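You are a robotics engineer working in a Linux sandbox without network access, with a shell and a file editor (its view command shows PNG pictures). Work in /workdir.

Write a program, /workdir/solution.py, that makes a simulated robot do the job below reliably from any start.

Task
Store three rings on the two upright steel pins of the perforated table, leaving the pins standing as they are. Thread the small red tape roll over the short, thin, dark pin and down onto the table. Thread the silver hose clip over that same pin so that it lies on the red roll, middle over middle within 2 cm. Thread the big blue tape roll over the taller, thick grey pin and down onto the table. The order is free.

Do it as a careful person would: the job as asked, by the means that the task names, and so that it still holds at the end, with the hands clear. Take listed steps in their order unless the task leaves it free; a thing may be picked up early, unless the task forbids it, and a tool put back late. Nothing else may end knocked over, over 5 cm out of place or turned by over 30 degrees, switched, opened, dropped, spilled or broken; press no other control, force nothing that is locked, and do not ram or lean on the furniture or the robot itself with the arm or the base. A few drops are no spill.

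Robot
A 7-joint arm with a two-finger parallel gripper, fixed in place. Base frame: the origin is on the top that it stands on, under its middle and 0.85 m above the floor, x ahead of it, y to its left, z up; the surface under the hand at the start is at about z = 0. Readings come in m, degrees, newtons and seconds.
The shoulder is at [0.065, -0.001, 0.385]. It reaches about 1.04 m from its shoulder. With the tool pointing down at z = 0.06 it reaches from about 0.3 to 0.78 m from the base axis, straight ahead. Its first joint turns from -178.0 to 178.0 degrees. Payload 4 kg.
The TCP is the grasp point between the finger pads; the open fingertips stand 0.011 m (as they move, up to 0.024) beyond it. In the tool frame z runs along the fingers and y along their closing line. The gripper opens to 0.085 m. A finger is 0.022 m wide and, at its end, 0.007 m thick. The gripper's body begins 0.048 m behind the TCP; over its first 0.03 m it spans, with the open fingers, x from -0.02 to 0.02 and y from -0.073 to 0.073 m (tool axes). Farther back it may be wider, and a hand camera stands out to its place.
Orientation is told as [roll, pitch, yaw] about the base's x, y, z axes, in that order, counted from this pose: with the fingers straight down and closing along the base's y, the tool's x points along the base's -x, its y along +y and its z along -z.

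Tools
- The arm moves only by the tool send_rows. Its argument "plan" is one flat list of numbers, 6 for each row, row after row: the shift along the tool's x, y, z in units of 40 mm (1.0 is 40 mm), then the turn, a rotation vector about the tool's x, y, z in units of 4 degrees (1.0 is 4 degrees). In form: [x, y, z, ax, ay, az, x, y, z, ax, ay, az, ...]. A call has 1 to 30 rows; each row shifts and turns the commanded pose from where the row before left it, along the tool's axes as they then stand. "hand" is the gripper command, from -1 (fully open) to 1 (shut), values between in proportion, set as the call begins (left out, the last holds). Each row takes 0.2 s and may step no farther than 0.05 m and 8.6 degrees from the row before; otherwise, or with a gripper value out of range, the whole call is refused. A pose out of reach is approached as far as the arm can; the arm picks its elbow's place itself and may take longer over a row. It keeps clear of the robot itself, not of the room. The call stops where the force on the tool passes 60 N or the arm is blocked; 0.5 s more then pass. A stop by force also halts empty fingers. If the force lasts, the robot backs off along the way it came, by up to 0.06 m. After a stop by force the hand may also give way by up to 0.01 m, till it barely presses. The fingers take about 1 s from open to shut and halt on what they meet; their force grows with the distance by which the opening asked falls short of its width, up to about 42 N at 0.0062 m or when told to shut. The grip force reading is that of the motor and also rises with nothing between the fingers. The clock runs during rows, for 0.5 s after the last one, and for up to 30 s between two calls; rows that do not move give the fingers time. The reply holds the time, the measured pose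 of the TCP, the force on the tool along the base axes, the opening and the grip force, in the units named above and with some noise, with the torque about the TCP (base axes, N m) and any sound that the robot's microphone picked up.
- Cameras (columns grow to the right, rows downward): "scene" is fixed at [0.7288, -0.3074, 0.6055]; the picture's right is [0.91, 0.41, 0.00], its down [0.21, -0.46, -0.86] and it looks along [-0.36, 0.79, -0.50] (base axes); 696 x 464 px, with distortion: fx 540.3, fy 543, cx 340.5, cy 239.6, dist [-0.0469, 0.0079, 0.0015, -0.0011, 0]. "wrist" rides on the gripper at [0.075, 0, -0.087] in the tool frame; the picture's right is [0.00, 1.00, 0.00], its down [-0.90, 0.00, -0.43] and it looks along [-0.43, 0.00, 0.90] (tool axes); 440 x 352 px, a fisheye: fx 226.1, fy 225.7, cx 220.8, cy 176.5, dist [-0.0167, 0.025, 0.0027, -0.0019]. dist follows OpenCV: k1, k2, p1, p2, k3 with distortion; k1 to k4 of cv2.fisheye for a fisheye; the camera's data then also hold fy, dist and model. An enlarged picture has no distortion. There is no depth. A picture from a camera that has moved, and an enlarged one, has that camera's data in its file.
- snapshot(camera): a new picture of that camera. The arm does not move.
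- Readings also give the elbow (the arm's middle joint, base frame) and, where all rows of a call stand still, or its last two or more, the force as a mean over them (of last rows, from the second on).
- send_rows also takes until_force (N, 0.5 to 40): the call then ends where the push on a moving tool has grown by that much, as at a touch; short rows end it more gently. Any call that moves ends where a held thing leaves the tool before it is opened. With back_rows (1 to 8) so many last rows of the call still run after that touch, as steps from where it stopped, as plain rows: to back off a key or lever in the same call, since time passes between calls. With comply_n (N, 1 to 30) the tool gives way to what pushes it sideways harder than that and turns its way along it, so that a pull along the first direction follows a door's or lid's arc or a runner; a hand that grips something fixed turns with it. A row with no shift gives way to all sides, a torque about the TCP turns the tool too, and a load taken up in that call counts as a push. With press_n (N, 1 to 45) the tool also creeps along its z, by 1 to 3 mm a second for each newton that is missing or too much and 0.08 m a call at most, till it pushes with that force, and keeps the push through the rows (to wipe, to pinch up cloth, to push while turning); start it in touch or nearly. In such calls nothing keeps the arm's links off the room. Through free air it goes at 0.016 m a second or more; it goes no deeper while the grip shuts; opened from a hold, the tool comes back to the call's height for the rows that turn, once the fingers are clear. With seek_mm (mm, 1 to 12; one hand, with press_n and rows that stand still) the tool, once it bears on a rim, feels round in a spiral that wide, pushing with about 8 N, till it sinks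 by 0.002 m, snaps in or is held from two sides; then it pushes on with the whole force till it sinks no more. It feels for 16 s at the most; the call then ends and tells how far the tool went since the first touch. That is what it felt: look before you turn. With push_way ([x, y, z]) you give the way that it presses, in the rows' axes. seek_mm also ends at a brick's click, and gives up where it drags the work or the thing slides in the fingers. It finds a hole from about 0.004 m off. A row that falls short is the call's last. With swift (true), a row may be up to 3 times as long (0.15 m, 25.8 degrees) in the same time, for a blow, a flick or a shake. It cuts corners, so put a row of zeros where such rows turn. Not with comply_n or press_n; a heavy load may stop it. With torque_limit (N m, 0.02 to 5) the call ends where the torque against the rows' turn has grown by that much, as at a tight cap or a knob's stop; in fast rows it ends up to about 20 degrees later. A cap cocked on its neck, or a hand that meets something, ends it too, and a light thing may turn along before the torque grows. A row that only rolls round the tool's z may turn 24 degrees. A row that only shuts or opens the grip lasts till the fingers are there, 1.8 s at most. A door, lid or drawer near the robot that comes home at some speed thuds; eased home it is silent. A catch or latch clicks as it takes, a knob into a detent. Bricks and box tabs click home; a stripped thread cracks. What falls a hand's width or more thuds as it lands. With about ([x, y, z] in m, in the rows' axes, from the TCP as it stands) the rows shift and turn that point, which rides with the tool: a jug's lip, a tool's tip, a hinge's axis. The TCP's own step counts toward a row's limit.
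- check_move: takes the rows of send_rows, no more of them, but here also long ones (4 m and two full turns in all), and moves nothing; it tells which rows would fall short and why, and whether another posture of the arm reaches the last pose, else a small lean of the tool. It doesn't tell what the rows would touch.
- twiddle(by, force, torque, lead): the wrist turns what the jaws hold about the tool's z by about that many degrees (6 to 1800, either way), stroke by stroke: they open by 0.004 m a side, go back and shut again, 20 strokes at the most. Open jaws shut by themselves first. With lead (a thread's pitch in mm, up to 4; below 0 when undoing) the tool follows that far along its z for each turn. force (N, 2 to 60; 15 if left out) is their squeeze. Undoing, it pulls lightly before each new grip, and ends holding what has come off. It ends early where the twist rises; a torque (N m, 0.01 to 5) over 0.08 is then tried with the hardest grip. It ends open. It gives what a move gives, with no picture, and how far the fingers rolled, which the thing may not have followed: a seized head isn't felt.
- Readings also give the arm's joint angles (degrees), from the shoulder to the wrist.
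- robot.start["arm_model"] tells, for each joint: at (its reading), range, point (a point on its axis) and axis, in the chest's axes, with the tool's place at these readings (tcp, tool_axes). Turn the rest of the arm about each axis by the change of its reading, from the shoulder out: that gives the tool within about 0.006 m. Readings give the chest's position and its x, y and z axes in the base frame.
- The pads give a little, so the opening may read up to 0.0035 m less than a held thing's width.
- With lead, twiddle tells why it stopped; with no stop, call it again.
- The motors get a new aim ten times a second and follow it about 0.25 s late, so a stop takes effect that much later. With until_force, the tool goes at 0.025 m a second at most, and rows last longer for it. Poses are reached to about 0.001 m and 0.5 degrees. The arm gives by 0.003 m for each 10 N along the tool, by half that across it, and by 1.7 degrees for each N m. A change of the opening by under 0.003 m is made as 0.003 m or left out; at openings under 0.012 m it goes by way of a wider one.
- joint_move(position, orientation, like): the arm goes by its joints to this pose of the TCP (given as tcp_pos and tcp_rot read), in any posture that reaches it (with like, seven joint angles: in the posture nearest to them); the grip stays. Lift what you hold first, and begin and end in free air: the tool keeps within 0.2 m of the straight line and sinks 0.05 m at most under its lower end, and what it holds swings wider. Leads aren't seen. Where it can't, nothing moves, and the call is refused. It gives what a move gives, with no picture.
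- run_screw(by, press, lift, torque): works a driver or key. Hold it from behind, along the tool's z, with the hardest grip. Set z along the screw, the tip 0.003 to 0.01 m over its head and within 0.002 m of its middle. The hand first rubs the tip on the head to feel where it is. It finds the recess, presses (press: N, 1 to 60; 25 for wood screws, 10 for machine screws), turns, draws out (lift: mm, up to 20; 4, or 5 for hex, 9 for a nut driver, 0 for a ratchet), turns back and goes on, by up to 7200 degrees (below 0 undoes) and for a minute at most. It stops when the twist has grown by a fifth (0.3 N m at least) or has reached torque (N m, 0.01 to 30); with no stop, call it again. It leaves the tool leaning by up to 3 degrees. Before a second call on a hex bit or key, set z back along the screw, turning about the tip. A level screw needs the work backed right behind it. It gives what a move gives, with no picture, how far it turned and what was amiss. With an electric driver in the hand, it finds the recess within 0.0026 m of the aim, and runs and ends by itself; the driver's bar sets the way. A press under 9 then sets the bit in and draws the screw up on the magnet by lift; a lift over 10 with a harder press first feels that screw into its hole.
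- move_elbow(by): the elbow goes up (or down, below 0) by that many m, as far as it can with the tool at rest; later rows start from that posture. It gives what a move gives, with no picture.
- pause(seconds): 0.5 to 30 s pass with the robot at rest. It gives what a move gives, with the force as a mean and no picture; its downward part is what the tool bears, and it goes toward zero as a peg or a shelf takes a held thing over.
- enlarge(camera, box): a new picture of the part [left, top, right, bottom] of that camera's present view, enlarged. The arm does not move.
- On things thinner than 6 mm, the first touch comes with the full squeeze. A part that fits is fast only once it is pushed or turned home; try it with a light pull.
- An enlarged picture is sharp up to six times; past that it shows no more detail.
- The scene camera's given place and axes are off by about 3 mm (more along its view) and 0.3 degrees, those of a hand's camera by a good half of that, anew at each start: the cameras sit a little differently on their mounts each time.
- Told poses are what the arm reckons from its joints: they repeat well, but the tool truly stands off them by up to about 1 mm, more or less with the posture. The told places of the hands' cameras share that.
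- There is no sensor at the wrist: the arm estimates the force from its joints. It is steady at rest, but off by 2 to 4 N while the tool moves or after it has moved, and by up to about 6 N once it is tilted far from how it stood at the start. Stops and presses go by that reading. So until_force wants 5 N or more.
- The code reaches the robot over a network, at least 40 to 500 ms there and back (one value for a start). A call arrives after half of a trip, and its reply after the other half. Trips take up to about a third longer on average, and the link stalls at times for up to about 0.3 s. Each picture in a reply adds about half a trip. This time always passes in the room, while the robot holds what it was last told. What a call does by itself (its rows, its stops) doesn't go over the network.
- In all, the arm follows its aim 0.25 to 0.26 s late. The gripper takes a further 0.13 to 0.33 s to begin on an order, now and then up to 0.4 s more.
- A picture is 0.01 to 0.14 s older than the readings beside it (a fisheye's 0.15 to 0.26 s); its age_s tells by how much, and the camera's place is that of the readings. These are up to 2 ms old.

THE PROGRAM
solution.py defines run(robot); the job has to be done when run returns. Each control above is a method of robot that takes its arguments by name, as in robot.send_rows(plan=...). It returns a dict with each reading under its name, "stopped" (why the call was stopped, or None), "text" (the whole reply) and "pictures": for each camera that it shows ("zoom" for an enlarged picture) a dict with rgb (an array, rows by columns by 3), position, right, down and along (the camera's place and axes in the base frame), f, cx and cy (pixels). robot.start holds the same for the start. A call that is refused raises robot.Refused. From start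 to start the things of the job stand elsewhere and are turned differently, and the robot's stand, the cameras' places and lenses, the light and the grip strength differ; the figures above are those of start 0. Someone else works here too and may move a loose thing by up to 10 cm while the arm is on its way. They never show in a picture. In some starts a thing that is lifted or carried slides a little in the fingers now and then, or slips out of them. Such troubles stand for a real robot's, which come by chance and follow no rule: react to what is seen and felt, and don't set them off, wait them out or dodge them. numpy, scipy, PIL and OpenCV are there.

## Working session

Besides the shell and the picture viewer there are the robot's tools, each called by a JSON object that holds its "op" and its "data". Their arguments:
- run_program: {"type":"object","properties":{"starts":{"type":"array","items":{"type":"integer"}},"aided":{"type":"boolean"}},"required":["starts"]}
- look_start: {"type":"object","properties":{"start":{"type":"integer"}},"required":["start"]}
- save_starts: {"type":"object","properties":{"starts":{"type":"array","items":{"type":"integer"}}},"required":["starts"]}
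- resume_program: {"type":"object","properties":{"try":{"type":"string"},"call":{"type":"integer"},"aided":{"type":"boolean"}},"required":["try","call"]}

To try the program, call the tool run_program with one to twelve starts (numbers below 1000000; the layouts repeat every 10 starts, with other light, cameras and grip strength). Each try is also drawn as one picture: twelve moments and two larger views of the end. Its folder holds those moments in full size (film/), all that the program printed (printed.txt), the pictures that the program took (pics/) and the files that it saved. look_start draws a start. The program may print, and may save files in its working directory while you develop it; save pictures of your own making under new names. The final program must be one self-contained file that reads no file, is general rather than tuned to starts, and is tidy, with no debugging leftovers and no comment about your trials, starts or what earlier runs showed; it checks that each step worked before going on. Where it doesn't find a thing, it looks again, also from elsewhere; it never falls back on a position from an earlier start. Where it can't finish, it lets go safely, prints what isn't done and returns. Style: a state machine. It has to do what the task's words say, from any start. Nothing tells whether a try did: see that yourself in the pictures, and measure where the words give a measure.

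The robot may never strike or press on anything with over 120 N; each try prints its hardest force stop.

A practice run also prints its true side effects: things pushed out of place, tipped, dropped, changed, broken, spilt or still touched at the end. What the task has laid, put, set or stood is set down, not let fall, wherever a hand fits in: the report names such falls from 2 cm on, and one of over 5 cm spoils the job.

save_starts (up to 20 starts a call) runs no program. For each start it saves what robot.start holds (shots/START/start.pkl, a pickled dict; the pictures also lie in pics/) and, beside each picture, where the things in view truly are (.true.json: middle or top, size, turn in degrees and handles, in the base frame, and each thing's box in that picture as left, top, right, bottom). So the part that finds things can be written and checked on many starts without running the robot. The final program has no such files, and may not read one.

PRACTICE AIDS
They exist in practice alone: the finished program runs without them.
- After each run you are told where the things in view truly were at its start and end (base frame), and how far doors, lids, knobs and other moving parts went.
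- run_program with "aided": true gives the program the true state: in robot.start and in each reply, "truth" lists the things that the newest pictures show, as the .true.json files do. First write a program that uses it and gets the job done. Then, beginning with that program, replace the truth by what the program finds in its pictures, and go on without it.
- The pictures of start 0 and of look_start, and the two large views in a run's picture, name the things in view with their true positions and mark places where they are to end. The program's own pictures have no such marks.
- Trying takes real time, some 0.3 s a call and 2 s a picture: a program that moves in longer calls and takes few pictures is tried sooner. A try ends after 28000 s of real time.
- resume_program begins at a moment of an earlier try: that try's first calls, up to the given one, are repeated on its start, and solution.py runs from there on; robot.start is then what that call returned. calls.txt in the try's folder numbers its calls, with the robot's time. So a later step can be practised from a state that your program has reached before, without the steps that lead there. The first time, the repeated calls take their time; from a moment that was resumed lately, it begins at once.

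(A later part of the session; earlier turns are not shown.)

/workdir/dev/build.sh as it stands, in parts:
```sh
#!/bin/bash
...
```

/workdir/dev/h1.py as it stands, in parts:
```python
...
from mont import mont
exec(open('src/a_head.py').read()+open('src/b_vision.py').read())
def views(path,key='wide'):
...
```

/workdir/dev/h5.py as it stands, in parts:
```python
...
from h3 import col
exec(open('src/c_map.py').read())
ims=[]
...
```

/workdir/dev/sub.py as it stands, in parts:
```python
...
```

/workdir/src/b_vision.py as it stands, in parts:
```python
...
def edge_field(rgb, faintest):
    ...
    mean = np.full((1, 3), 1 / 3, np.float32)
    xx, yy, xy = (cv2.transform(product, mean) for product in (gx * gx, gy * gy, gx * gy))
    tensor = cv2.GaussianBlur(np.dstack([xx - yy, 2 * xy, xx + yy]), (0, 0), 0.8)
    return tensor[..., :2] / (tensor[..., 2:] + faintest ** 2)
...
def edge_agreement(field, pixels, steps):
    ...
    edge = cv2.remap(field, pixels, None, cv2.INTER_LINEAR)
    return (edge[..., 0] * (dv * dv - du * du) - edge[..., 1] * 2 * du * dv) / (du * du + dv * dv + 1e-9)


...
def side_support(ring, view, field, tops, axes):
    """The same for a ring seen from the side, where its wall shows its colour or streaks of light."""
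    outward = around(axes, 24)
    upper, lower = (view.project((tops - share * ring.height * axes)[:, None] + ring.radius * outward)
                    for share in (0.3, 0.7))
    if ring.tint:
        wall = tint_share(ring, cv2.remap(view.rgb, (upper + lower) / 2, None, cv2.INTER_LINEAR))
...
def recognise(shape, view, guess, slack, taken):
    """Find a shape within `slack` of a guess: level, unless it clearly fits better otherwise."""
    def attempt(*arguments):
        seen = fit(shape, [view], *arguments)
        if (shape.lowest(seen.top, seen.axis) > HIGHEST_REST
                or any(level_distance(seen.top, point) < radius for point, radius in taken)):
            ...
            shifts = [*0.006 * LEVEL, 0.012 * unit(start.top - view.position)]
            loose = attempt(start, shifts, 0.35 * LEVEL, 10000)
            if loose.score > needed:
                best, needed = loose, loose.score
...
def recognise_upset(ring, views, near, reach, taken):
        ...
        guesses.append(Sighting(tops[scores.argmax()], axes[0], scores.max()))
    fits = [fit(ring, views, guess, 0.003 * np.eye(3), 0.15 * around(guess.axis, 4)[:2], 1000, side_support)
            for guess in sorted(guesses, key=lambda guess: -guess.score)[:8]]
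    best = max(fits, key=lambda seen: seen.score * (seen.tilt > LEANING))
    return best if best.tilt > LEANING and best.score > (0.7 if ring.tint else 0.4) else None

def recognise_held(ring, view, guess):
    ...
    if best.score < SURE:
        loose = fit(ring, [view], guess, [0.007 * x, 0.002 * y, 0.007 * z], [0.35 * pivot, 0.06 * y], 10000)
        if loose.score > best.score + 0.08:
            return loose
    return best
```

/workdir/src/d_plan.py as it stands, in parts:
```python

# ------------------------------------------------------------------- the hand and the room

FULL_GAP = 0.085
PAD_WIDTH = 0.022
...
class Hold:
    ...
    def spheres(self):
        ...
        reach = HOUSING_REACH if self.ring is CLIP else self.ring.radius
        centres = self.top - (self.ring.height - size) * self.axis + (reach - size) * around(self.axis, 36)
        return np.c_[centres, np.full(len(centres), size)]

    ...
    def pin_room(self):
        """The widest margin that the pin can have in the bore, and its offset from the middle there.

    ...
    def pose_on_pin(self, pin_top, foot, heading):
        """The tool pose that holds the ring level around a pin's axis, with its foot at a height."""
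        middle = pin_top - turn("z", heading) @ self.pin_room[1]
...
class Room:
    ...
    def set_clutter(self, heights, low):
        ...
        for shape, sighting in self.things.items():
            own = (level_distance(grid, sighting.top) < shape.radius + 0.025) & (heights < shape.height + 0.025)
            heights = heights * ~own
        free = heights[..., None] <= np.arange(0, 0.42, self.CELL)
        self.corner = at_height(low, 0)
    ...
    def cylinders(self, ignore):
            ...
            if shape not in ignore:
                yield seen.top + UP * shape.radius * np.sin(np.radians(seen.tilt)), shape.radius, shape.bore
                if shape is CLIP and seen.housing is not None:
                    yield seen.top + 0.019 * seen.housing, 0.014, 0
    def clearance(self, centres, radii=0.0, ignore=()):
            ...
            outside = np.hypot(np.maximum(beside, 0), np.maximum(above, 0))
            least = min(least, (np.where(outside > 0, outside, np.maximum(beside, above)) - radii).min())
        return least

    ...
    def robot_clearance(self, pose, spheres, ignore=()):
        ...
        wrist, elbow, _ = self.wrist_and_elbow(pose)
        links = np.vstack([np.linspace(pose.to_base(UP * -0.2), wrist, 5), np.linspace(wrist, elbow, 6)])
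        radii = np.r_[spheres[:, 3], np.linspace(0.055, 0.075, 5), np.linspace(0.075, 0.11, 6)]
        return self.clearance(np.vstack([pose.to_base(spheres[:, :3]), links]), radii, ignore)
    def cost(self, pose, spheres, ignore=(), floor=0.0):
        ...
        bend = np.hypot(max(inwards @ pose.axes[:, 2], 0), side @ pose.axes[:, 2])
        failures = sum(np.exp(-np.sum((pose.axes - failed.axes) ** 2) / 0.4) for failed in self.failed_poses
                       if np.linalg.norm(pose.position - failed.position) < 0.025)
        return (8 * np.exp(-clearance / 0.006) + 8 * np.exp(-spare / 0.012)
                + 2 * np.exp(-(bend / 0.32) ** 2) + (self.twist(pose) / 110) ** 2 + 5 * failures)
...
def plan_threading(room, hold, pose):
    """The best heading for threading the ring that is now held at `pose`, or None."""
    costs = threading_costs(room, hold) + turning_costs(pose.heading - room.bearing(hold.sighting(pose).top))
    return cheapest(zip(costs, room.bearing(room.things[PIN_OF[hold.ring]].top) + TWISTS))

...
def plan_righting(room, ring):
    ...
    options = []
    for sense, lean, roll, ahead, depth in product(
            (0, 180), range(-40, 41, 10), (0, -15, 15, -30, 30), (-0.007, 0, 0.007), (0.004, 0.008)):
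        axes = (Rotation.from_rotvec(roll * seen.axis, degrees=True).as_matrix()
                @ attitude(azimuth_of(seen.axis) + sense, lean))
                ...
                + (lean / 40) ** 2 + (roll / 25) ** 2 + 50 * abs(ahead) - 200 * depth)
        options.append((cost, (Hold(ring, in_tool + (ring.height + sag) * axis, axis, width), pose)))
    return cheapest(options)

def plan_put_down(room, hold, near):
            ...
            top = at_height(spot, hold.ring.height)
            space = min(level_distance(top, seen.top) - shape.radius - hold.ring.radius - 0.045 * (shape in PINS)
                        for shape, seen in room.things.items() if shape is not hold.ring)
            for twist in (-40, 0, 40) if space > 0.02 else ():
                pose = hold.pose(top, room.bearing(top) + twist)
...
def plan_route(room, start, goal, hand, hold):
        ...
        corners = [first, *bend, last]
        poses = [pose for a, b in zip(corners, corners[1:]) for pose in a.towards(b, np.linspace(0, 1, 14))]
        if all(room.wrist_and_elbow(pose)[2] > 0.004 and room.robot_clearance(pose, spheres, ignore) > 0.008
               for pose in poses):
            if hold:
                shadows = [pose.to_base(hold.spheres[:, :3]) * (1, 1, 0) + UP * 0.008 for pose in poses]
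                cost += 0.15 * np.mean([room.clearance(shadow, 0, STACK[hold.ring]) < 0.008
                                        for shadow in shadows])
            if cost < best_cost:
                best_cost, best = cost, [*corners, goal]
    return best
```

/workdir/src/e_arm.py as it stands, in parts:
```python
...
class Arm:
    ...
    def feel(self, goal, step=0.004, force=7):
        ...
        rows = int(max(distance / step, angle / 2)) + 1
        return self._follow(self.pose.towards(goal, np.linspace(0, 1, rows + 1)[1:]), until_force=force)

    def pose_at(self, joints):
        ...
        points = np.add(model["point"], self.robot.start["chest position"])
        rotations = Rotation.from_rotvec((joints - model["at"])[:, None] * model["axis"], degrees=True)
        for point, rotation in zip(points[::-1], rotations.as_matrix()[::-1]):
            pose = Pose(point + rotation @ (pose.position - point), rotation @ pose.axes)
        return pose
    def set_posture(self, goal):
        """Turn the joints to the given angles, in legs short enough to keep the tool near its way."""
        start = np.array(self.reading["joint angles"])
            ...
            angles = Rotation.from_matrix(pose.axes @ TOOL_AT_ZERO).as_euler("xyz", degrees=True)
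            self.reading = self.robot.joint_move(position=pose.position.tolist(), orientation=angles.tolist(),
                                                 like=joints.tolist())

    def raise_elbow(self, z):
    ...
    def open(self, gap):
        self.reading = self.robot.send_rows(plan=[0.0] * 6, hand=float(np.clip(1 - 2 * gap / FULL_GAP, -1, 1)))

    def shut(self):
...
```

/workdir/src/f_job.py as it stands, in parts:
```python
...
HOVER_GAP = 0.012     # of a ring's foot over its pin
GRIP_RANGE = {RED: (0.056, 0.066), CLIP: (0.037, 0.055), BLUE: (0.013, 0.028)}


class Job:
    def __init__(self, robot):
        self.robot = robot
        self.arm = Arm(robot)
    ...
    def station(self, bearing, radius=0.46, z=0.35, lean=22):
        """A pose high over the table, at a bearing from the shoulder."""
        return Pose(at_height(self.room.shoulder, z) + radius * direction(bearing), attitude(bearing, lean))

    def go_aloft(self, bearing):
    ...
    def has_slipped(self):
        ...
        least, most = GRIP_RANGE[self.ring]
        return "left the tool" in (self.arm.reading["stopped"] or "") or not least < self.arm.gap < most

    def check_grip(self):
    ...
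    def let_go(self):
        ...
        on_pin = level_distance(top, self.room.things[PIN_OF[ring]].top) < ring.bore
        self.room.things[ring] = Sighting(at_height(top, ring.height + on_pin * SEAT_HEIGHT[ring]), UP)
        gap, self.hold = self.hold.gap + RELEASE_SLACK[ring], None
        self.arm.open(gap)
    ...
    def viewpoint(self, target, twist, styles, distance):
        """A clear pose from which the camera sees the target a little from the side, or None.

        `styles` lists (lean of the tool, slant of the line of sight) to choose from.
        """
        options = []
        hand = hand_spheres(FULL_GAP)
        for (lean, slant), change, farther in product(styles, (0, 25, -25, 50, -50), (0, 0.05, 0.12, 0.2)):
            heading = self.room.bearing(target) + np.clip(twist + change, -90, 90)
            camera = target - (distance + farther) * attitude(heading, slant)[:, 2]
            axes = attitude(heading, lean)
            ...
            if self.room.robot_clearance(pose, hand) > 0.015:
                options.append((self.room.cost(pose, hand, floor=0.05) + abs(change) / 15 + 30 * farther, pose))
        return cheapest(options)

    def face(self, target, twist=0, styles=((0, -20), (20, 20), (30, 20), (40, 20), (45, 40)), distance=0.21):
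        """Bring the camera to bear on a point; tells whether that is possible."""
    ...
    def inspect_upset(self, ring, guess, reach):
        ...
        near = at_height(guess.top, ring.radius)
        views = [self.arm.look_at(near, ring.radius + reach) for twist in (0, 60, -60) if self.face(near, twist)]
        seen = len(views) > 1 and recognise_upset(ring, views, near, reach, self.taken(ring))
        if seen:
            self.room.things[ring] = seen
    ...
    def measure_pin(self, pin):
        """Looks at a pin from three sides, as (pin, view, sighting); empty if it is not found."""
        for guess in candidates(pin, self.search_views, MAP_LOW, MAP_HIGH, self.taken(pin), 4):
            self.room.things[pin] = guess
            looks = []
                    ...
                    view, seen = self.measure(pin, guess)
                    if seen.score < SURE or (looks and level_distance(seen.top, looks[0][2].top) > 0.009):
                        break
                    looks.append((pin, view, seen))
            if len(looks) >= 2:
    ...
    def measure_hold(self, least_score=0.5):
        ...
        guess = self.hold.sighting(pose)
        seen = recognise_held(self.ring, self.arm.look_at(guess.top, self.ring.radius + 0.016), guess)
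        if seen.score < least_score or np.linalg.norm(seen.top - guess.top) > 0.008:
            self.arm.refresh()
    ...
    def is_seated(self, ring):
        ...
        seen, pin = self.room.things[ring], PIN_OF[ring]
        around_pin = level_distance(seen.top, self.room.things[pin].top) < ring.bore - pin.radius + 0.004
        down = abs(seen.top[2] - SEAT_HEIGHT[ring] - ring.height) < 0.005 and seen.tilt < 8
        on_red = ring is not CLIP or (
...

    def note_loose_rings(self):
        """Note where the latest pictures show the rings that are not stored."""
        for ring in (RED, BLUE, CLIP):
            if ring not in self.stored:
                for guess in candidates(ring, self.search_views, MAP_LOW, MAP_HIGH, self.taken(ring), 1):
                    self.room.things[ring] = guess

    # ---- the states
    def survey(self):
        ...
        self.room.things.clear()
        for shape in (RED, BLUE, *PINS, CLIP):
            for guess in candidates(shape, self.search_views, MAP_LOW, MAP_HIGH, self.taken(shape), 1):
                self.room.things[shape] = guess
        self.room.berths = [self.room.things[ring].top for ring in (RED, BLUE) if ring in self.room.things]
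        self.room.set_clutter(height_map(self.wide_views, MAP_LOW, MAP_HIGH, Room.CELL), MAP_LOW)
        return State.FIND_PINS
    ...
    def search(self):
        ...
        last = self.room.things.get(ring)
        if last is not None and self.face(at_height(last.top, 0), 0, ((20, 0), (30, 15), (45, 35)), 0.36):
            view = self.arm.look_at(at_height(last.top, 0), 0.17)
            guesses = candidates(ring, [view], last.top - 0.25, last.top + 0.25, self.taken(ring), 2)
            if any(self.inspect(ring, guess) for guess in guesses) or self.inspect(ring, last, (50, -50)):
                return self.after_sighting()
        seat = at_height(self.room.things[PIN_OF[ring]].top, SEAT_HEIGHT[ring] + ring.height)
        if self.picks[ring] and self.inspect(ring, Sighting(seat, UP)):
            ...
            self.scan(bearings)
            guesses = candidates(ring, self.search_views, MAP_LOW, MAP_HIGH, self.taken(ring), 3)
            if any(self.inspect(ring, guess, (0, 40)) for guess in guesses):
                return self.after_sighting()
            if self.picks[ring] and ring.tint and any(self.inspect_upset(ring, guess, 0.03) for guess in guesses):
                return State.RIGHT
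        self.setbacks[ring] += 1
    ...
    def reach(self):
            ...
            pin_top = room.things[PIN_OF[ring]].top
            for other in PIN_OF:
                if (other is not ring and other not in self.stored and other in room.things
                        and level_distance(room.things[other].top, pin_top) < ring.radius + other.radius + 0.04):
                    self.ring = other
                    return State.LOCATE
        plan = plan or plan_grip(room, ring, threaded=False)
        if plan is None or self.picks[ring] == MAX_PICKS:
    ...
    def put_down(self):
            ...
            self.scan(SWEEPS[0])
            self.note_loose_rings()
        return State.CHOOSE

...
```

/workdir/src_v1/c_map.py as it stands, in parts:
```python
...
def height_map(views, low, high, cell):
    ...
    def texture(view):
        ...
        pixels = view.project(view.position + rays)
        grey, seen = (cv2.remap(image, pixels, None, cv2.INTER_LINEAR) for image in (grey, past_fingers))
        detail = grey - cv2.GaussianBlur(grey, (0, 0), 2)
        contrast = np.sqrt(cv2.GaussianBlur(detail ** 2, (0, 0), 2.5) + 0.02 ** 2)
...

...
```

```bash
cd /workdir && cp -r src src_v2 && cat > dev/tidy.py <<'EOF'
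import sys; sys.path.insert(0,'dev')
from sub import sub
sub('src/b_vision.py',
('''    return (edge[..., 0] * (dv * dv - du * du) - edge[..., 1] * 2 * du * dv) / (du * du + dv * dv + 1e-9)
''','''    agreement = edge[..., 0] * (dv * dv - du * du) - edge[..., 1] * 2 * du * dv
    return agreement / (du * du + dv * dv + 1e-9)
'''),
('''"""The same for a ring seen from the side, where its wall shows its colour or streaks of light."""''',
 '''"""The same for a ring seen from the side, whose wall shows colour or streaks of light."""'''),
('''    upper, lower = (view.project((tops - share * ring.height * axes)[:, None] + ring.radius * outward)
                    for share in (0.3, 0.7))
''','''    upper, lower = (view.project((tops - depth * axes)[:, None] + ring.radius * outward)
                    for depth in (0.3 * ring.height, 0.7 * ring.height))
'''),
('''    fits = [fit(ring, views, guess, 0.003 * np.eye(3), 0.15 * around(guess.axis, 4)[:2], 1000, side_support)
            for guess in sorted(guesses, key=lambda guess: -guess.score)[:8]]
''','''    fits = [fit(ring, views, guess, 0.003 * np.eye(3), 0.15 * around(guess.axis, 4)[:2],
                samples=1000, support=side_support)
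            for guess in sorted(guesses, key=lambda guess: -guess.score)[:8]]
'''),
('''        loose = fit(ring, [view], guess, [0.007 * x, 0.002 * y, 0.007 * z], [0.35 * pivot, 0.06 * y], 10000)
''','''        loose = fit(ring, [view], guess, [0.007 * x, 0.002 * y, 0.007 * z],
                    [0.35 * pivot, 0.06 * y], samples=10000)
'''),
('''            loose = attempt(start, shifts, 0.35 * LEVEL, 10000)
''','''            loose = attempt(start, shifts, 0.35 * LEVEL, samples=10000)
'''),
('''    def attempt(*arguments):
        seen = fit(shape, [view], *arguments)
''','''    def attempt(*arguments, **options):
        seen = fit(shape, [view], *arguments, **options)
'''),
('''    xx, yy, xy = (cv2.transform(product, mean) for product in (gx * gx, gy * gy, gx * gy))
''','''    xx, yy, xy = (cv2.transform(moment, mean) for moment in (gx * gx, gy * gy, gx * gy))
'''),
)
sub('src/c_map.py',
('''        grey, seen = (cv2.remap(image, pixels, None, cv2.INTER_LINEAR) for image in (grey, past_fingers))
''','''        grey = cv2.remap(grey, pixels, None, cv2.INTER_LINEAR)
        seen = cv2.remap(past_fingers, pixels, None, cv2.INTER_LINEAR)
'''),
('''        scale = (view.position[2] - z) / (other.position[2] - z)
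        shift = ((view.position - other.position) / (other.position[2] - z) + span * (1 - scale)) / pitch
        warped = cv2.warpAffine(textures[other], np.array([[scale, 0, shift[1]], [0, scale, shift[0]]]),
                                rays.shape[:2], flags=cv2.INTER_LINEAR | cv2.WARP_INVERSE_MAP)
''','''        depth = other.position[2] - z
        scale = (view.position[2] - z) / depth
        shift = ((view.position - other.position) / depth + span * (1 - scale)) / pitch
        warp = np.array([[scale, 0, shift[1]], [0, scale, shift[0]]])
        warped = cv2.warpAffine(textures[other], warp, rays.shape[:2],
                                flags=cv2.INTER_LINEAR | cv2.WARP_INVERSE_MAP)
'''),
('''        nearest = sorted(views, key=lambda other: np.linalg.norm(other.position - view.position))[1:5]
''','''        nearest = sorted(views, key=lambda other: np.linalg.norm(other.position - view.position))
'''),
('''for other in nearest)''','''for other in nearest[1:5])'''),
)
sub('src/d_plan.py',
('''
# ------------------------------------------------------------------- the hand''','''

# ------------------------------------------------------------------- the hand'''),
('''        centres = self.top - (self.ring.height - size) * self.axis + (reach - size) * around(self.axis, 36)
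''','''        middle = self.top - (self.ring.height - size) * self.axis
        centres = middle + (reach - size) * around(self.axis, 36)
'''),
('''"""The widest margin that the pin can have in the bore, and its offset from the middle there.''',
 '''"""The pin's widest margin in the bore, and its offset from the middle there.'''),
('''"""The tool pose that holds the ring level around a pin's axis, with its foot at a height."""''',
 '''"""The tool pose that holds the ring level around a pin, with its foot at a height."""'''),
('''            own = (level_distance(grid, sighting.top) < shape.radius + 0.025) & (heights < shape.height + 0.025)
            heights = heights * ~own
''','''            near = level_distance(grid, sighting.top) < shape.radius + 0.025
            heights = heights * ~(near & (heights < shape.height + 0.025))
'''),
('''                yield seen.top + UP * shape.radius * np.sin(np.radians(seen.tilt)), shape.radius, shape.bore
''','''                rise = shape.radius * np.sin(np.radians(seen.tilt))
                yield seen.top + UP * rise, shape.radius, shape.bore
'''),
('''            least = min(least, (np.where(outside > 0, outside, np.maximum(beside, above)) - radii).min())
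''','''            distances = np.where(outside > 0, outside, np.maximum(beside, above))
            least = min(least, (distances - radii).min())
'''),
('''        links = np.vstack([np.linspace(pose.to_base(UP * -0.2), wrist, 5), np.linspace(wrist, elbow, 6)])
''','''        flange = pose.to_base(UP * -0.2)
        links = np.vstack([np.linspace(flange, wrist, 5), np.linspace(wrist, elbow, 6)])
'''),
('''        failures = sum(np.exp(-np.sum((pose.axes - failed.axes) ** 2) / 0.4) for failed in self.failed_poses
                       if np''','''        failures = sum(np.exp(-np.sum((pose.axes - failed.axes) ** 2) / 0.4)
                       for failed in self.failed_poses
                       if np'''),
('''    costs = threading_costs(room, hold) + turning_costs(pose.heading - room.bearing(hold.sighting(pose).top))
''','''    twist = pose.heading - room.bearing(hold.sighting(pose).top)
    costs = threading_costs(room, hold) + turning_costs(twist)
'''),
('''    for sense, lean, roll, ahead, depth in product(
            (0, 180), range(-40, 41, 10), (0, -15, 15, -30, 30), (-0.007, 0, 0.007), (0.004, 0.008)):
''','''    for sense, lean, roll, ahead, depth in product((0, 180), range(-40, 41, 10),
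                                                   (0, -15, 15, -30, 30),
                                                   (-0.007, 0, 0.007), (0.004, 0.008)):
'''),
('''        options.append((cost, (Hold(ring, in_tool + (ring.height + sag) * axis, axis, width), pose)))
''','''        hold = Hold(ring, in_tool + (ring.height + sag) * axis, axis, width)
        options.append((cost, (hold, pose)))
'''),
('''            space = min(level_distance(top, seen.top) - shape.radius - hold.ring.radius - 0.045 * (shape in PINS)
                        for shape, seen in room.things.items() if shape is not hold.ring)
''','''            space = min(level_distance(top, seen.top) - shape.radius - 0.045 * (shape in PINS)
                        for shape, seen in room.things.items()
                        if shape is not hold.ring) - hold.ring.radius
'''),
('''        poses = [pose for a, b in zip(corners, corners[1:]) for pose in a.towards(b, np.linspace(0, 1, 14))]
        if all(room.wrist_and_elbow(pose)[2] > 0.004 and room.robot_clearance(pose, spheres, ignore) > 0.008
               for pose in poses):
            if hold:
                shadows = [pose.to_base(hold.spheres[:, :3]) * (1, 1, 0) + UP * 0.008 for pose in poses]
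                cost += 0.15 * np.mean([room.clearance(shadow, 0, STACK[hold.ring]) < 0.008
                                        for shadow in shadows])
''','''        poses = [pose for a, b in zip(corners, corners[1:])
                 for pose in a.towards(b, np.linspace(0, 1, 14))]
        if all(room.wrist_and_elbow(pose)[2] > 0.004
               and room.robot_clearance(pose, spheres, ignore) > 0.008 for pose in poses):
            if hold:
                shadows = [pose.to_base(hold.spheres[:, :3]) * (1, 1, 0) for pose in poses]
                cost += 0.15 * np.mean([room.clearance(shadow + UP * 0.008, 0, STACK[hold.ring])
                                        < 0.008 for shadow in shadows])
'''),
)
sub('src/e_arm.py',
('''        return self._follow(self.pose.towards(goal, np.linspace(0, 1, rows + 1)[1:]), until_force=force)
''','''        poses = self.pose.towards(goal, np.linspace(0, 1, rows + 1)[1:])
        return self._follow(poses, until_force=force)
'''),
('''        rotations = Rotation.from_rotvec((joints - model["at"])[:, None] * model["axis"], degrees=True)
        for point, rotation in zip(points[::-1], rotations.as_matrix()[::-1]):
''','''        turns = Rotation.from_rotvec((joints - model["at"])[:, None] * model["axis"], degrees=True)
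        for point, rotation in zip(points[::-1], turns.as_matrix()[::-1]):
'''),
('''"""Turn the joints to the given angles, in legs short enough to keep the tool near its way."""''',
 '''"""Turn the joints to the given angles, in short legs that keep the tool near its way."""'''),
('''            self.reading = self.robot.joint_move(position=pose.position.tolist(), orientation=angles.tolist(),
                                                 like=joints.tolist())
''','''            self.reading = self.robot.joint_move(position=pose.position.tolist(),
                                                 orientation=angles.tolist(), like=joints.tolist())
'''),
('''        self.reading = self.robot.send_rows(plan=[0.0] * 6, hand=float(np.clip(1 - 2 * gap / FULL_GAP, -1, 1)))
''','''        command = float(np.clip(1 - 2 * gap / FULL_GAP, -1, 1))
        self.reading = self.robot.send_rows(plan=[0.0] * 6, hand=command)
'''),
)
sub('src/f_job.py',
('''GRIP_RANGE = {RED: (0.056, 0.066), CLIP: (0.037, 0.055), BLUE: (0.013, 0.028)}
''','''GRIP_RANGE = {RED: (0.056, 0.066), CLIP: (0.037, 0.055), BLUE: (0.013, 0.028)}

# Ways to look at a thing, as (lean of the tool, slant of the line of sight).
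CLOSE_STYLES = ((0, -20), (20, 20), (30, 20), (40, 20), (45, 40))
WIDE_STYLES = ((20, 0), (30, 15), (45, 35))
'''),
('''        return Pose(at_height(self.room.shoulder, z) + radius * direction(bearing), attitude(bearing, lean))
''','''        position = at_height(self.room.shoulder, z) + radius * direction(bearing)
        return Pose(position, attitude(bearing, lean))
'''),
('''        return "left the tool" in (self.arm.reading["stopped"] or "") or not least < self.arm.gap < most
''','''        reported = "left the tool" in (self.arm.reading["stopped"] or "")
        return reported or not least < self.arm.gap < most
'''),
('''        self.room.things[ring] = Sighting(at_height(top, ring.height + on_pin * SEAT_HEIGHT[ring]), UP)
''','''        foot = SEAT_HEIGHT[ring] if on_pin else 0.0
        self.room.things[ring] = Sighting(at_height(top, foot + ring.height), UP)
'''),
('''        """A clear pose from which the camera sees the target a little from the side, or None.

        `styles` lists (lean of the tool, slant of the line of sight) to choose from.
        """
''','''        """A clear pose from which the camera sees the target in one of the styles, or None."""
'''),
('''        for (lean, slant), change, farther in product(styles, (0, 25, -25, 50, -50), (0, 0.05, 0.12, 0.2)):
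''','''        for (lean, slant), change, farther in product(styles, (0, 25, -25, 50, -50),
                                                      (0, 0.05, 0.12, 0.2)):
'''),
('''                options.append((self.room.cost(pose, hand, floor=0.05) + abs(change) / 15 + 30 * farther, pose))
''','''                cost = self.room.cost(pose, hand, floor=0.05) + abs(change) / 15 + 30 * farther
                options.append((cost, pose))
'''),
('''styles=((0, -20), (20, 20), (30, 20), (40, 20), (45, 40)), distance''','''styles=CLOSE_STYLES, distance'''),
('''        views = [self.arm.look_at(near, ring.radius + reach) for twist in (0, 60, -60) if self.face(near, twist)]
''','''        views = [self.arm.look_at(near, ring.radius + reach)
                 for twist in (0, 60, -60) if self.face(near, twist)]
'''),
('''                    if seen.score < SURE or (looks and level_distance(seen.top, looks[0][2].top) > 0.009):
                        break
''','''                    first = looks[0][2] if looks else seen
                    if seen.score < SURE or level_distance(seen.top, first.top) > 0.009:
                        break
'''),
('''        seen = recognise_held(self.ring, self.arm.look_at(guess.top, self.ring.radius + 0.016), guess)
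''','''        view = self.arm.look_at(guess.top, self.ring.radius + 0.016)
        seen = recognise_held(self.ring, view, guess)
'''),
('''        around_pin = level_distance(seen.top, self.room.things[pin].top) < ring.bore - pin.radius + 0.004
''','''        play = ring.bore - pin.radius
        around_pin = level_distance(seen.top, self.room.things[pin].top) < play + 0.004
'''),
('''    def note_loose_rings(self):
        """Note where the latest pictures show the rings that are not stored."""
        for ring in (RED, BLUE, CLIP):
            if ring not in self.stored:
                for guess in candidates(ring, self.search_views, MAP_LOW, MAP_HIGH, self.taken(ring), 1):
                    self.room.things[ring] = guess
''','''    def guesses(self, shape, count):
        """The likeliest places of a shape in the pictures of the latest scan."""
        return candidates(shape, self.search_views, MAP_LOW, MAP_HIGH, self.taken(shape), count)

    def note_places(self, shapes):
        """Note where the latest scan shows each of the shapes."""
        for shape in shapes:
            for guess in self.guesses(shape, 1):
                self.room.things[shape] = guess
'''),
('''        for guess in candidates(pin, self.search_views, MAP_LOW, MAP_HIGH, self.taken(pin), 4):
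''','''        for guess in self.guesses(pin, 4):
'''),
('''        for shape in (RED, BLUE, *PINS, CLIP):
            for guess in candidates(shape, self.search_views, MAP_LOW, MAP_HIGH, self.taken(shape), 1):
                self.room.things[shape] = guess
        self.room.berths = [self.room.things[ring].top for ring in (RED, BLUE) if ring in self.room.things]
''','''        self.note_places((RED, BLUE, *PINS, CLIP))
        self.room.berths = [seen.top for shape, seen in self.room.things.items() if shape.tint]
'''),
('''            self.note_loose_rings()
''','''            self.note_places(ring for ring in (RED, BLUE, CLIP) if ring not in self.stored)
'''),
('''        if last is not None and self.face(at_height(last.top, 0), 0, ((20, 0), (30, 15), (45, 35)), 0.36):
            view = self.arm.look_at(at_height(last.top, 0), 0.17)
            guesses = candidates(ring, [view], last.top - 0.25, last.top + 0.25, self.taken(ring), 2)
            if any(self.inspect(ring, guess) for guess in guesses) or self.inspect(ring, last, (50, -50)):
                return self.after_sighting()
''','''        if last is not None and self.face(at_height(last.top, 0), 0, WIDE_STYLES, 0.36):
            views = [self.arm.look_at(at_height(last.top, 0), 0.17)]
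            guesses = candidates(ring, views, last.top - 0.25, last.top + 0.25, self.taken(ring), 2)
            if (any(self.inspect(ring, guess) for guess in guesses)
                    or self.inspect(ring, last, (50, -50))):
                return self.after_sighting()
'''),
('''            guesses = candidates(ring, self.search_views, MAP_LOW, MAP_HIGH, self.taken(ring), 3)
''','''            guesses = self.guesses(ring, 3)
'''),
('''            if self.picks[ring] and ring.tint and any(self.inspect_upset(ring, guess, 0.03) for guess in guesses):
''','''            if (self.picks[ring] and ring.tint
                    and any(self.inspect_upset(ring, guess, 0.03) for guess in guesses)):
'''),
('''            for other in PIN_OF:
                if (other is not ring and other not in self.stored and other in room.things
                        and level_distance(room.things[other].top, pin_top) < ring.radius + other.radius + 0.04):
                    self.ring = other
                    return State.LOCATE
''','''            for other, seen in room.things.items():
                in_the_way = level_distance(seen.top, pin_top) < ring.radius + other.radius + 0.04
                if in_the_way and other not in (ring, *self.stored, *PINS):
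                    self.ring = other
                    return State.LOCATE
'''),
)
EOF
python3 dev/tidy.py && awk 'length>100{print FILENAME":"FNR":"$0}' src/[a-f]_*.py; dev/build.sh && python3 - <<'EOF'
import ast,re
src=open('/workdir/solution.py').read()
t=ast.parse(src)
names=set()
for n in ast.walk(t):
    if isinstance(n,(ast.FunctionDef,ast.ClassDef)): names.add(n.name)
    if isinstance(n,ast.Import): names|={a.asname or a.name for a in n.names}
    if isinstance(n,ast.ImportFrom): names|={a.asname or a.name for a in n.names}
for n in t.body:
    if isinstance(n,ast.Assign):
        for x in ast.walk(n.targets[0]):
            if isinstance(x,ast.Name): names.add(x.id)
print([n for n in sorted(names) if len(re.findall(r'\b'+n+r'\b',src))<2])
import importlib.util
s=importlib.util.spec_from_file_location('s','/workdir/solution.py');m=importlib.util.module_from_spec(s)
import sys; sys.modules['s']=m; s.loader.exec_module(m); print('ok')
EOF
```

```text
1500 solution.py
['carry', 'choose', 'find_pins', 'locate', 'put_down', 'recover', 'release', 'review', 'survey', 'thread']
ok
```

```bash
cd /workdir && dev/build.sh stress && cat dev/st.py | head -40
```

```text
1593 solution.py
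import sys,re
# compact trace: state sequence, exceptions, touches, worst errors
for run in sys.argv[1:]:
    L=open(f'/workdir/runs/{run}/log.txt').read().split('\n')
    out=[]; ring=''; emin=9; last=None; st=''
    for l in L:
        m=re.match(r'== (\w+) (\w*)',l)
        if m:
            st=m[1]; r={'hose':'clip'}.get(m[2],m[2])
            if r!=ring and st not in('SURVEY','FIND_PINS'): out.append('|'+r+':'); ring=r
            if st not in('CHOOSE',): out.append(st[:3].lower() if st not in('REVIEW','RELEASE','RECOVER','SEARCH','FINISH','PUT_DOWN','RIGHT') else {'RIGHT':'RIGHT','REVIEW':'review','RELEASE':'rel','RECOVER':'RECOVER','SEARCH':'SEARCH','FINISH':'end','PUT_DOWN':'PUTDOWN'}[st])
        elif l.startswith('!!'): out.append('!'+('slip' if 'left' in l or 'not in the f' in l else l[3:40]))
        elif 'stopped' in l and 'force' in l:
            z=re.search(r'\((-?[\d.]+),(-?[\d.]+),(-?[\d.]+)\)',l); out.append(f'^{float(z[3]):.0f}')
        e=re.search(r' e(\d\.\d\d)',l)
        if e: emin=min(emin,float(e[1]))
        if ' join ' in l and st!='SURVEY': out.append('J')
        if ' move ' in l: out.append('E')
    print(run,' '.join(out),f'emin{emin}')
```

{"op": "run_program", "data": {"starts": [72,73,77,79], "aided": true}}

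```text
start 72: the program ran to its end; ended at 1534 s after 654 calls; force stops 0; side effects: hose clip tipped; picture: runs/018_start72/film.png
truly, at the start (base frame, m): insulating tape middle [0.588, 0.427, 0.01], turned -147.0 degrees; short stop pin middle [0.5, 0.4, 0.005], turned 90.0 degrees; hose clip middle [0.442, 0.601, 0.006], turned 180.0 degrees; masking tape middle [0.672, 0.287, 0.013], turned -15.0 degrees; long stop pin middle [0.35, 0.55, 0.023], turned 90.0 degrees; grey metal block middle [0.316, 0.166, 0.144], turned 90.0 degrees; steel base plate middle [0.284, 0.169, 0.01], turned 90.0 degrees
truly, at the end (base frame, m): insulating tape middle [0.503, 0.398, 0.01], turned 68.0 degrees; short stop pin middle [0.5, 0.399, 0.005], turned 91.0 degrees; hose clip middle [0.5, 0.407, 0.024], turned 9.0 degrees; masking tape middle [0.362, 0.543, 0.013], turned 24.0 degrees; long stop pin middle [0.35, 0.55, 0.023], turned 90.0 degrees; fibre dust cap middle [0.309, 0.676, 0.04], turned -59.0 degrees; touch sensor switch middle [0.196, 0.614, 0.072], slid to 0.0 (shut 0.0, open 0.012); laser cladding head middle [0.214, 0.617, 0.042], turned -59.0 degrees; worn copper nozzle middle [0.091, 0.543, 0.04], turned -59.0 degrees; grey metal block middle [0.316, 0.166, 0.144], turned 90.0 degrees; steel base plate middle [0.284, 0.169, 0.01], turned 90.0 degrees; flange nut middle [0.05, 0.25, 0.052], turned 90.0 degrees
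truly, parts that move: touch sensor switch slides from 0 (shut) to 12 (open) mm: 0 at the start, 0 to 0 on the way, 0 at the end
Step CARRY was cut short: injected, not in the fingers
Step CARRY was cut short: injected, not in the fingers
Step CARRY was cut short: injected, not in the fingers
Step CARRY was cut short: injected, not in the fingers
Step CARRY was cut short: injected, not in the fingers
Step CARRY was cut short: injected, not in the fingers
Step CARRY was cut short: injected, not in the fingers
All three rings are stored on their pins.

start 73: the program ran to its end; ended at 1326 s after 575 calls; force stops 0; side effects: none; picture: runs/018_start73/film.png
truly, at the start (base frame, m): insulating tape middle [0.57, 0.09, 0.01], turned 174.0 degrees; short stop pin middle [0.5, 0.4, 0.005], turned 90.0 degrees; hose clip middle [0.556, 0.641, 0.006], turned 148.0 degrees; masking tape middle [0.64, 0.466, 0.013], turned -159.0 degrees; long stop pin middle [0.35, 0.55, 0.023], turned 90.0 degrees; worn copper nozzle middle [0.091, 0.543, 0.04], turned -59.0 degrees; touch sensor switch middle [0.196, 0.614, 0.072], slid to 0.0 (shut 0.0, open 0.012); laser cladding head middle [0.214, 0.617, 0.042], turned -59.0 degrees; flange nut middle [0.05, 0.25, 0.052], turned 90.0 degrees; grey metal block middle [0.316, 0.166, 0.144], turned 90.0 degrees; strap clamp middle [0.041, 0.248, 0.014], turned 102.0 degrees; fibre dust cap middle [0.309, 0.676, 0.04], turned -59.0 degrees
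truly, at the end (base frame, m): insulating tape middle [0.5, 0.398, 0.01], turned -28.0 degrees; short stop pin middle [0.5, 0.4, 0.005], turned 105.0 degrees; hose clip middle [0.501, 0.406, 0.025], turned 173.0 degrees; masking tape middle [0.358, 0.541, 0.013], turned -134.0 degrees; long stop pin middle [0.35, 0.55, 0.023], turned 90.0 degrees; fibre dust cap middle [0.309, 0.676, 0.04], turned -59.0 degrees; touch sensor switch middle [0.196, 0.614, 0.072], slid to 0.0 (shut 0.0, open 0.012); laser cladding head middle [0.214, 0.617, 0.042], turned -59.0 degrees; worn copper nozzle middle [0.091, 0.543, 0.04], turned -59.0 degrees; grey metal block middle [0.316, 0.166, 0.144], turned 90.0 degrees; steel base plate middle [0.284, 0.169, 0.01], turned 90.0 degrees
truly, parts that move: touch sensor switch slides from 0 (shut) to 12 (open) mm: 0 at the start, 0 to 0 on the way, 0 at the end
Step CARRY was cut short: injected, not in the fingers
Step CARRY was cut short: injected, not in the fingers
Step CARRY was cut short: injected, not in the fingers
Step CARRY was cut short: injected, not in the fingers
Step GRIP was cut short: the ring is not in the fingers
Step CARRY was cut short: injected, not in the fingers
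Step CARRY was cut short: injected, not in the fingers
Step CARRY was cut short: injected, not in the fingers
All three rings are stored on their pins.

start 77: the program ran to its end; ended at 1341 s after 692 calls; force stops 0; side effects: hose clip tipped; insulating tape tipped; picture: runs/018_start77/film.png
truly, at the start (base frame, m): insulating tape middle [0.627, 0.114, 0.01], turned 112.0 degrees; short stop pin middle [0.5, 0.4, 0.005], turned 90.0 degrees; hose clip middle [0.489, 0.608, 0.006], turned -45.0 degrees; masking tape middle [0.638, 0.427, 0.013], turned -160.0 degrees; long stop pin middle [0.35, 0.55, 0.023], turned 90.0 degrees; new copper nozzle middle [0.591, -0.205, 0.033], turned 90.0 degrees; nozzle tray middle [0.59, -0.16, 0.007], turned 92.0 degrees; grey metal block middle [0.315, 0.166, 0.144], turned 90.0 degrees; dusting brush middle [0.422, -0.268, 0.008], turned -180.0 degrees; black strap clamp middle [0.494, -0.36, 0.022], turned 94.0 degrees
truly, at the end (base frame, m): 
truly, parts that move: touch sensor switch slides from 0 (shut) to 12 (open) mm: 0 at the start, 0 to 0 on the way, 0 at the end
Step CARRY was cut short: injected, not in the fingers
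Step CARRY was cut short: injected, not in the fingers
Step CARRY was cut short: injected, not in the fingers
Step CARRY was cut short: injected, not in the fingers
Step CARRY was cut short: injected, not in the fingers
Step CARRY was cut short: injected, not in the fingers
Not done: the hose clip is not stored on the short pin.

start 79: the program ran to its end; ended at 779 s after 330 calls; force stops 1, the hardest at 60 N; side effects: hose clip tipped; insulating tape tipped; picture: runs/018_start79/film.png
truly, at the start (base frame, m): insulating tape middle [0.565, 0.215, 0.01], turned -173.0 degrees; short stop pin middle [0.5, 0.4, 0.005], turned 90.0 degrees; hose clip middle [0.439, 0.663, 0.006], turned -60.0 degrees; masking tape middle [0.611, 0.471, 0.013], turned -49.0 degrees; long stop pin middle [0.35, 0.55, 0.023], turned 90.0 degrees; grey metal block middle [0.315, 0.166, 0.144], turned 90.0 degrees; steel base plate middle [0.284, 0.169, 0.01], turned 90.0 degrees; flange nut middle [0.05, 0.25, 0.052], turned 90.0 degrees; touch sensor switch middle [0.196, 0.614, 0.072], slid to 0.0 (shut 0.0, open 0.012); laser cladding head middle [0.214, 0.617, 0.042], turned -59.0 degrees; strap clamp middle [0.041, 0.248, 0.014], turned 102.0 degrees; worn copper nozzle middle [0.091, 0.543, 0.04], turned -59.0 degrees
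truly, at the end (base frame, m): insulating tape middle [0.503, 0.4, 0.01], turned 40.0 degrees; short stop pin middle [0.499, 0.399, 0.005], turned 104.0 degrees; hose clip middle [0.451, 0.41, 0.017], turned 104.0 degrees; masking tape middle [0.361, 0.543, 0.013], turned -24.0 degrees; long stop pin middle [0.35, 0.55, 0.023], turned 90.0 degrees; fibre dust cap middle [0.309, 0.676, 0.04], turned -59.0 degrees; touch sensor switch middle [0.196, 0.614, 0.072], slid to 0.0 (shut 0.0, open 0.012); laser cladding head middle [0.214, 0.617, 0.042], turned -59.0 degrees; worn copper nozzle middle [0.091, 0.543, 0.04], turned -59.0 degrees; grey metal block middle [0.315, 0.166, 0.144], turned 90.0 degrees; steel base plate middle [0.284, 0.169, 0.01], turned 90.0 degrees
truly, parts that move: touch sensor switch slides from 0 (shut) to 12 (open) mm: 0 at the start, 0 to 0 on the way, 0 at the end
Step CARRY was cut short: injected, not in the fingers
Step CARRY was cut short: injected, not in the fingers
Step CARRY was cut short: injected, not in the fingers
Step SEAT was cut short: the ring is not in the fingers
Step CARRY was cut short: injected, not in the fingers
Step CARRY was cut short: injected, not in the fingers
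Not done: the hose clip is not stored on the short pin.
```

```bash
cd /workdir && python3 dev/st.py 018_start72 018_start73 018_start77 018_start79
```

```text
018_start72 sur fin |red: loc rea gri car !INJECT 34 !slip RECOVER loc SEARCH rea ^33 loc rea gri car !INJECT 32 !slip RECOVER loc RIGHT PUTDOWN ^38 loc RIGHT PUTDOWN ^38 loc RIGHT PUTDOWN ^38 loc RIGHT PUTDOWN ^37 loc RIGHT PUTDOWN ^38 loc RIGHT PUTDOWN ^38 loc rea gri car thr sea ^28 rel loc |clip: loc rea gri car !INJECT 22 !slip RECOVER loc RIGHT E PUTDOWN ^40 loc rea gri car !INJECT 14 !slip RECOVER loc SEARCH E RIGHT ^38 loc RIGHT ^37 loc RIGHT PUTDOWN ^28 loc rea gri car !INJECT 13 !slip RECOVER loc SEARCH rea gri car !INJECT 13 !slip RECOVER loc SEARCH RIGHT rea loc SEARCH RIGHT PUTDOWN E ^25 loc rea gri car !INJECT 15 !slip RECOVER E loc RIGHT PUTDOWN E ^32 loc rea gri car thr sea ^44 rel loc |blue: loc rea gri car thr sea ^32 rel loc review end emin0.43
018_start73 sur fin |red: loc rea gri car !INJECT 17 !slip RECOVER loc SEARCH RIGHT PUTDOWN ^41 loc rea gri car !INJECT 15 !slip RECOVER loc SEARCH RIGHT PUTDOWN E ^38 loc E rea gri car thr sea ^22 rel loc J J J J |clip: loc rea gri car !INJECT 32 !slip RECOVER loc SEARCH rea loc SEARCH rea gri car !INJECT 11 !slip RECOVER loc SEARCH rea gri ^60 !slip RECOVER loc rea gri car !INJECT 37 !slip RECOVER loc RIGHT PUTDOWN ^31 loc rea gri car !INJECT 16 !slip RECOVER loc SEARCH rea gri car !INJECT 22 !slip RECOVER loc SEARCH RIGHT ^48 loc RIGHT E E ^55 loc E E RIGHT E ^57 loc E RIGHT ^57 loc RIGHT PUTDOWN ^36 loc rea gri car E thr sea ^43 rel loc |blue: loc rea E gri car thr sea ^44 rel loc review E end emin0.39
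018_start77 sur fin |red: loc rea gri car !INJECT 43 !slip RECOVER loc rea gri car !INJECT 27 !slip RECOVER loc rea gri car thr sea ^22 rel loc |clip: loc rea gri car !INJECT 14 !slip RECOVER loc SEARCH RIGHT PUTDOWN ^26 loc rea gri car !INJECT 22 !slip RECOVER loc SEARCH rea gri car !INJECT 38 !slip RECOVER loc rea gri car !INJECT 23 !slip RECOVER loc SEARCH rea |blue: loc rea E gri car thr sea ^33 rel loc E |clip: loc E SEARCH E E J J J E E E J J E E loc SEARCH E E J J J J E E E E E review end emin0.37
018_start79 sur fin |red: loc rea gri car !INJECT 18 !slip RECOVER loc rea gri car !INJECT 16 !slip RECOVER loc rea gri car thr sea ^22 rel loc |clip: loc rea gri car !INJECT 16 !slip RECOVER loc SEARCH rea E E gri car car thr sea ^46 !slip RECOVER E loc SEARCH rea gri car !INJECT 25 !slip RECOVER loc rea gri car !INJECT 22 !slip RECOVER loc SEARCH rea |blue: loc rea E gri car thr sea ^33 rel loc E E J J J |clip: loc rea loc rea review end emin0.42
```

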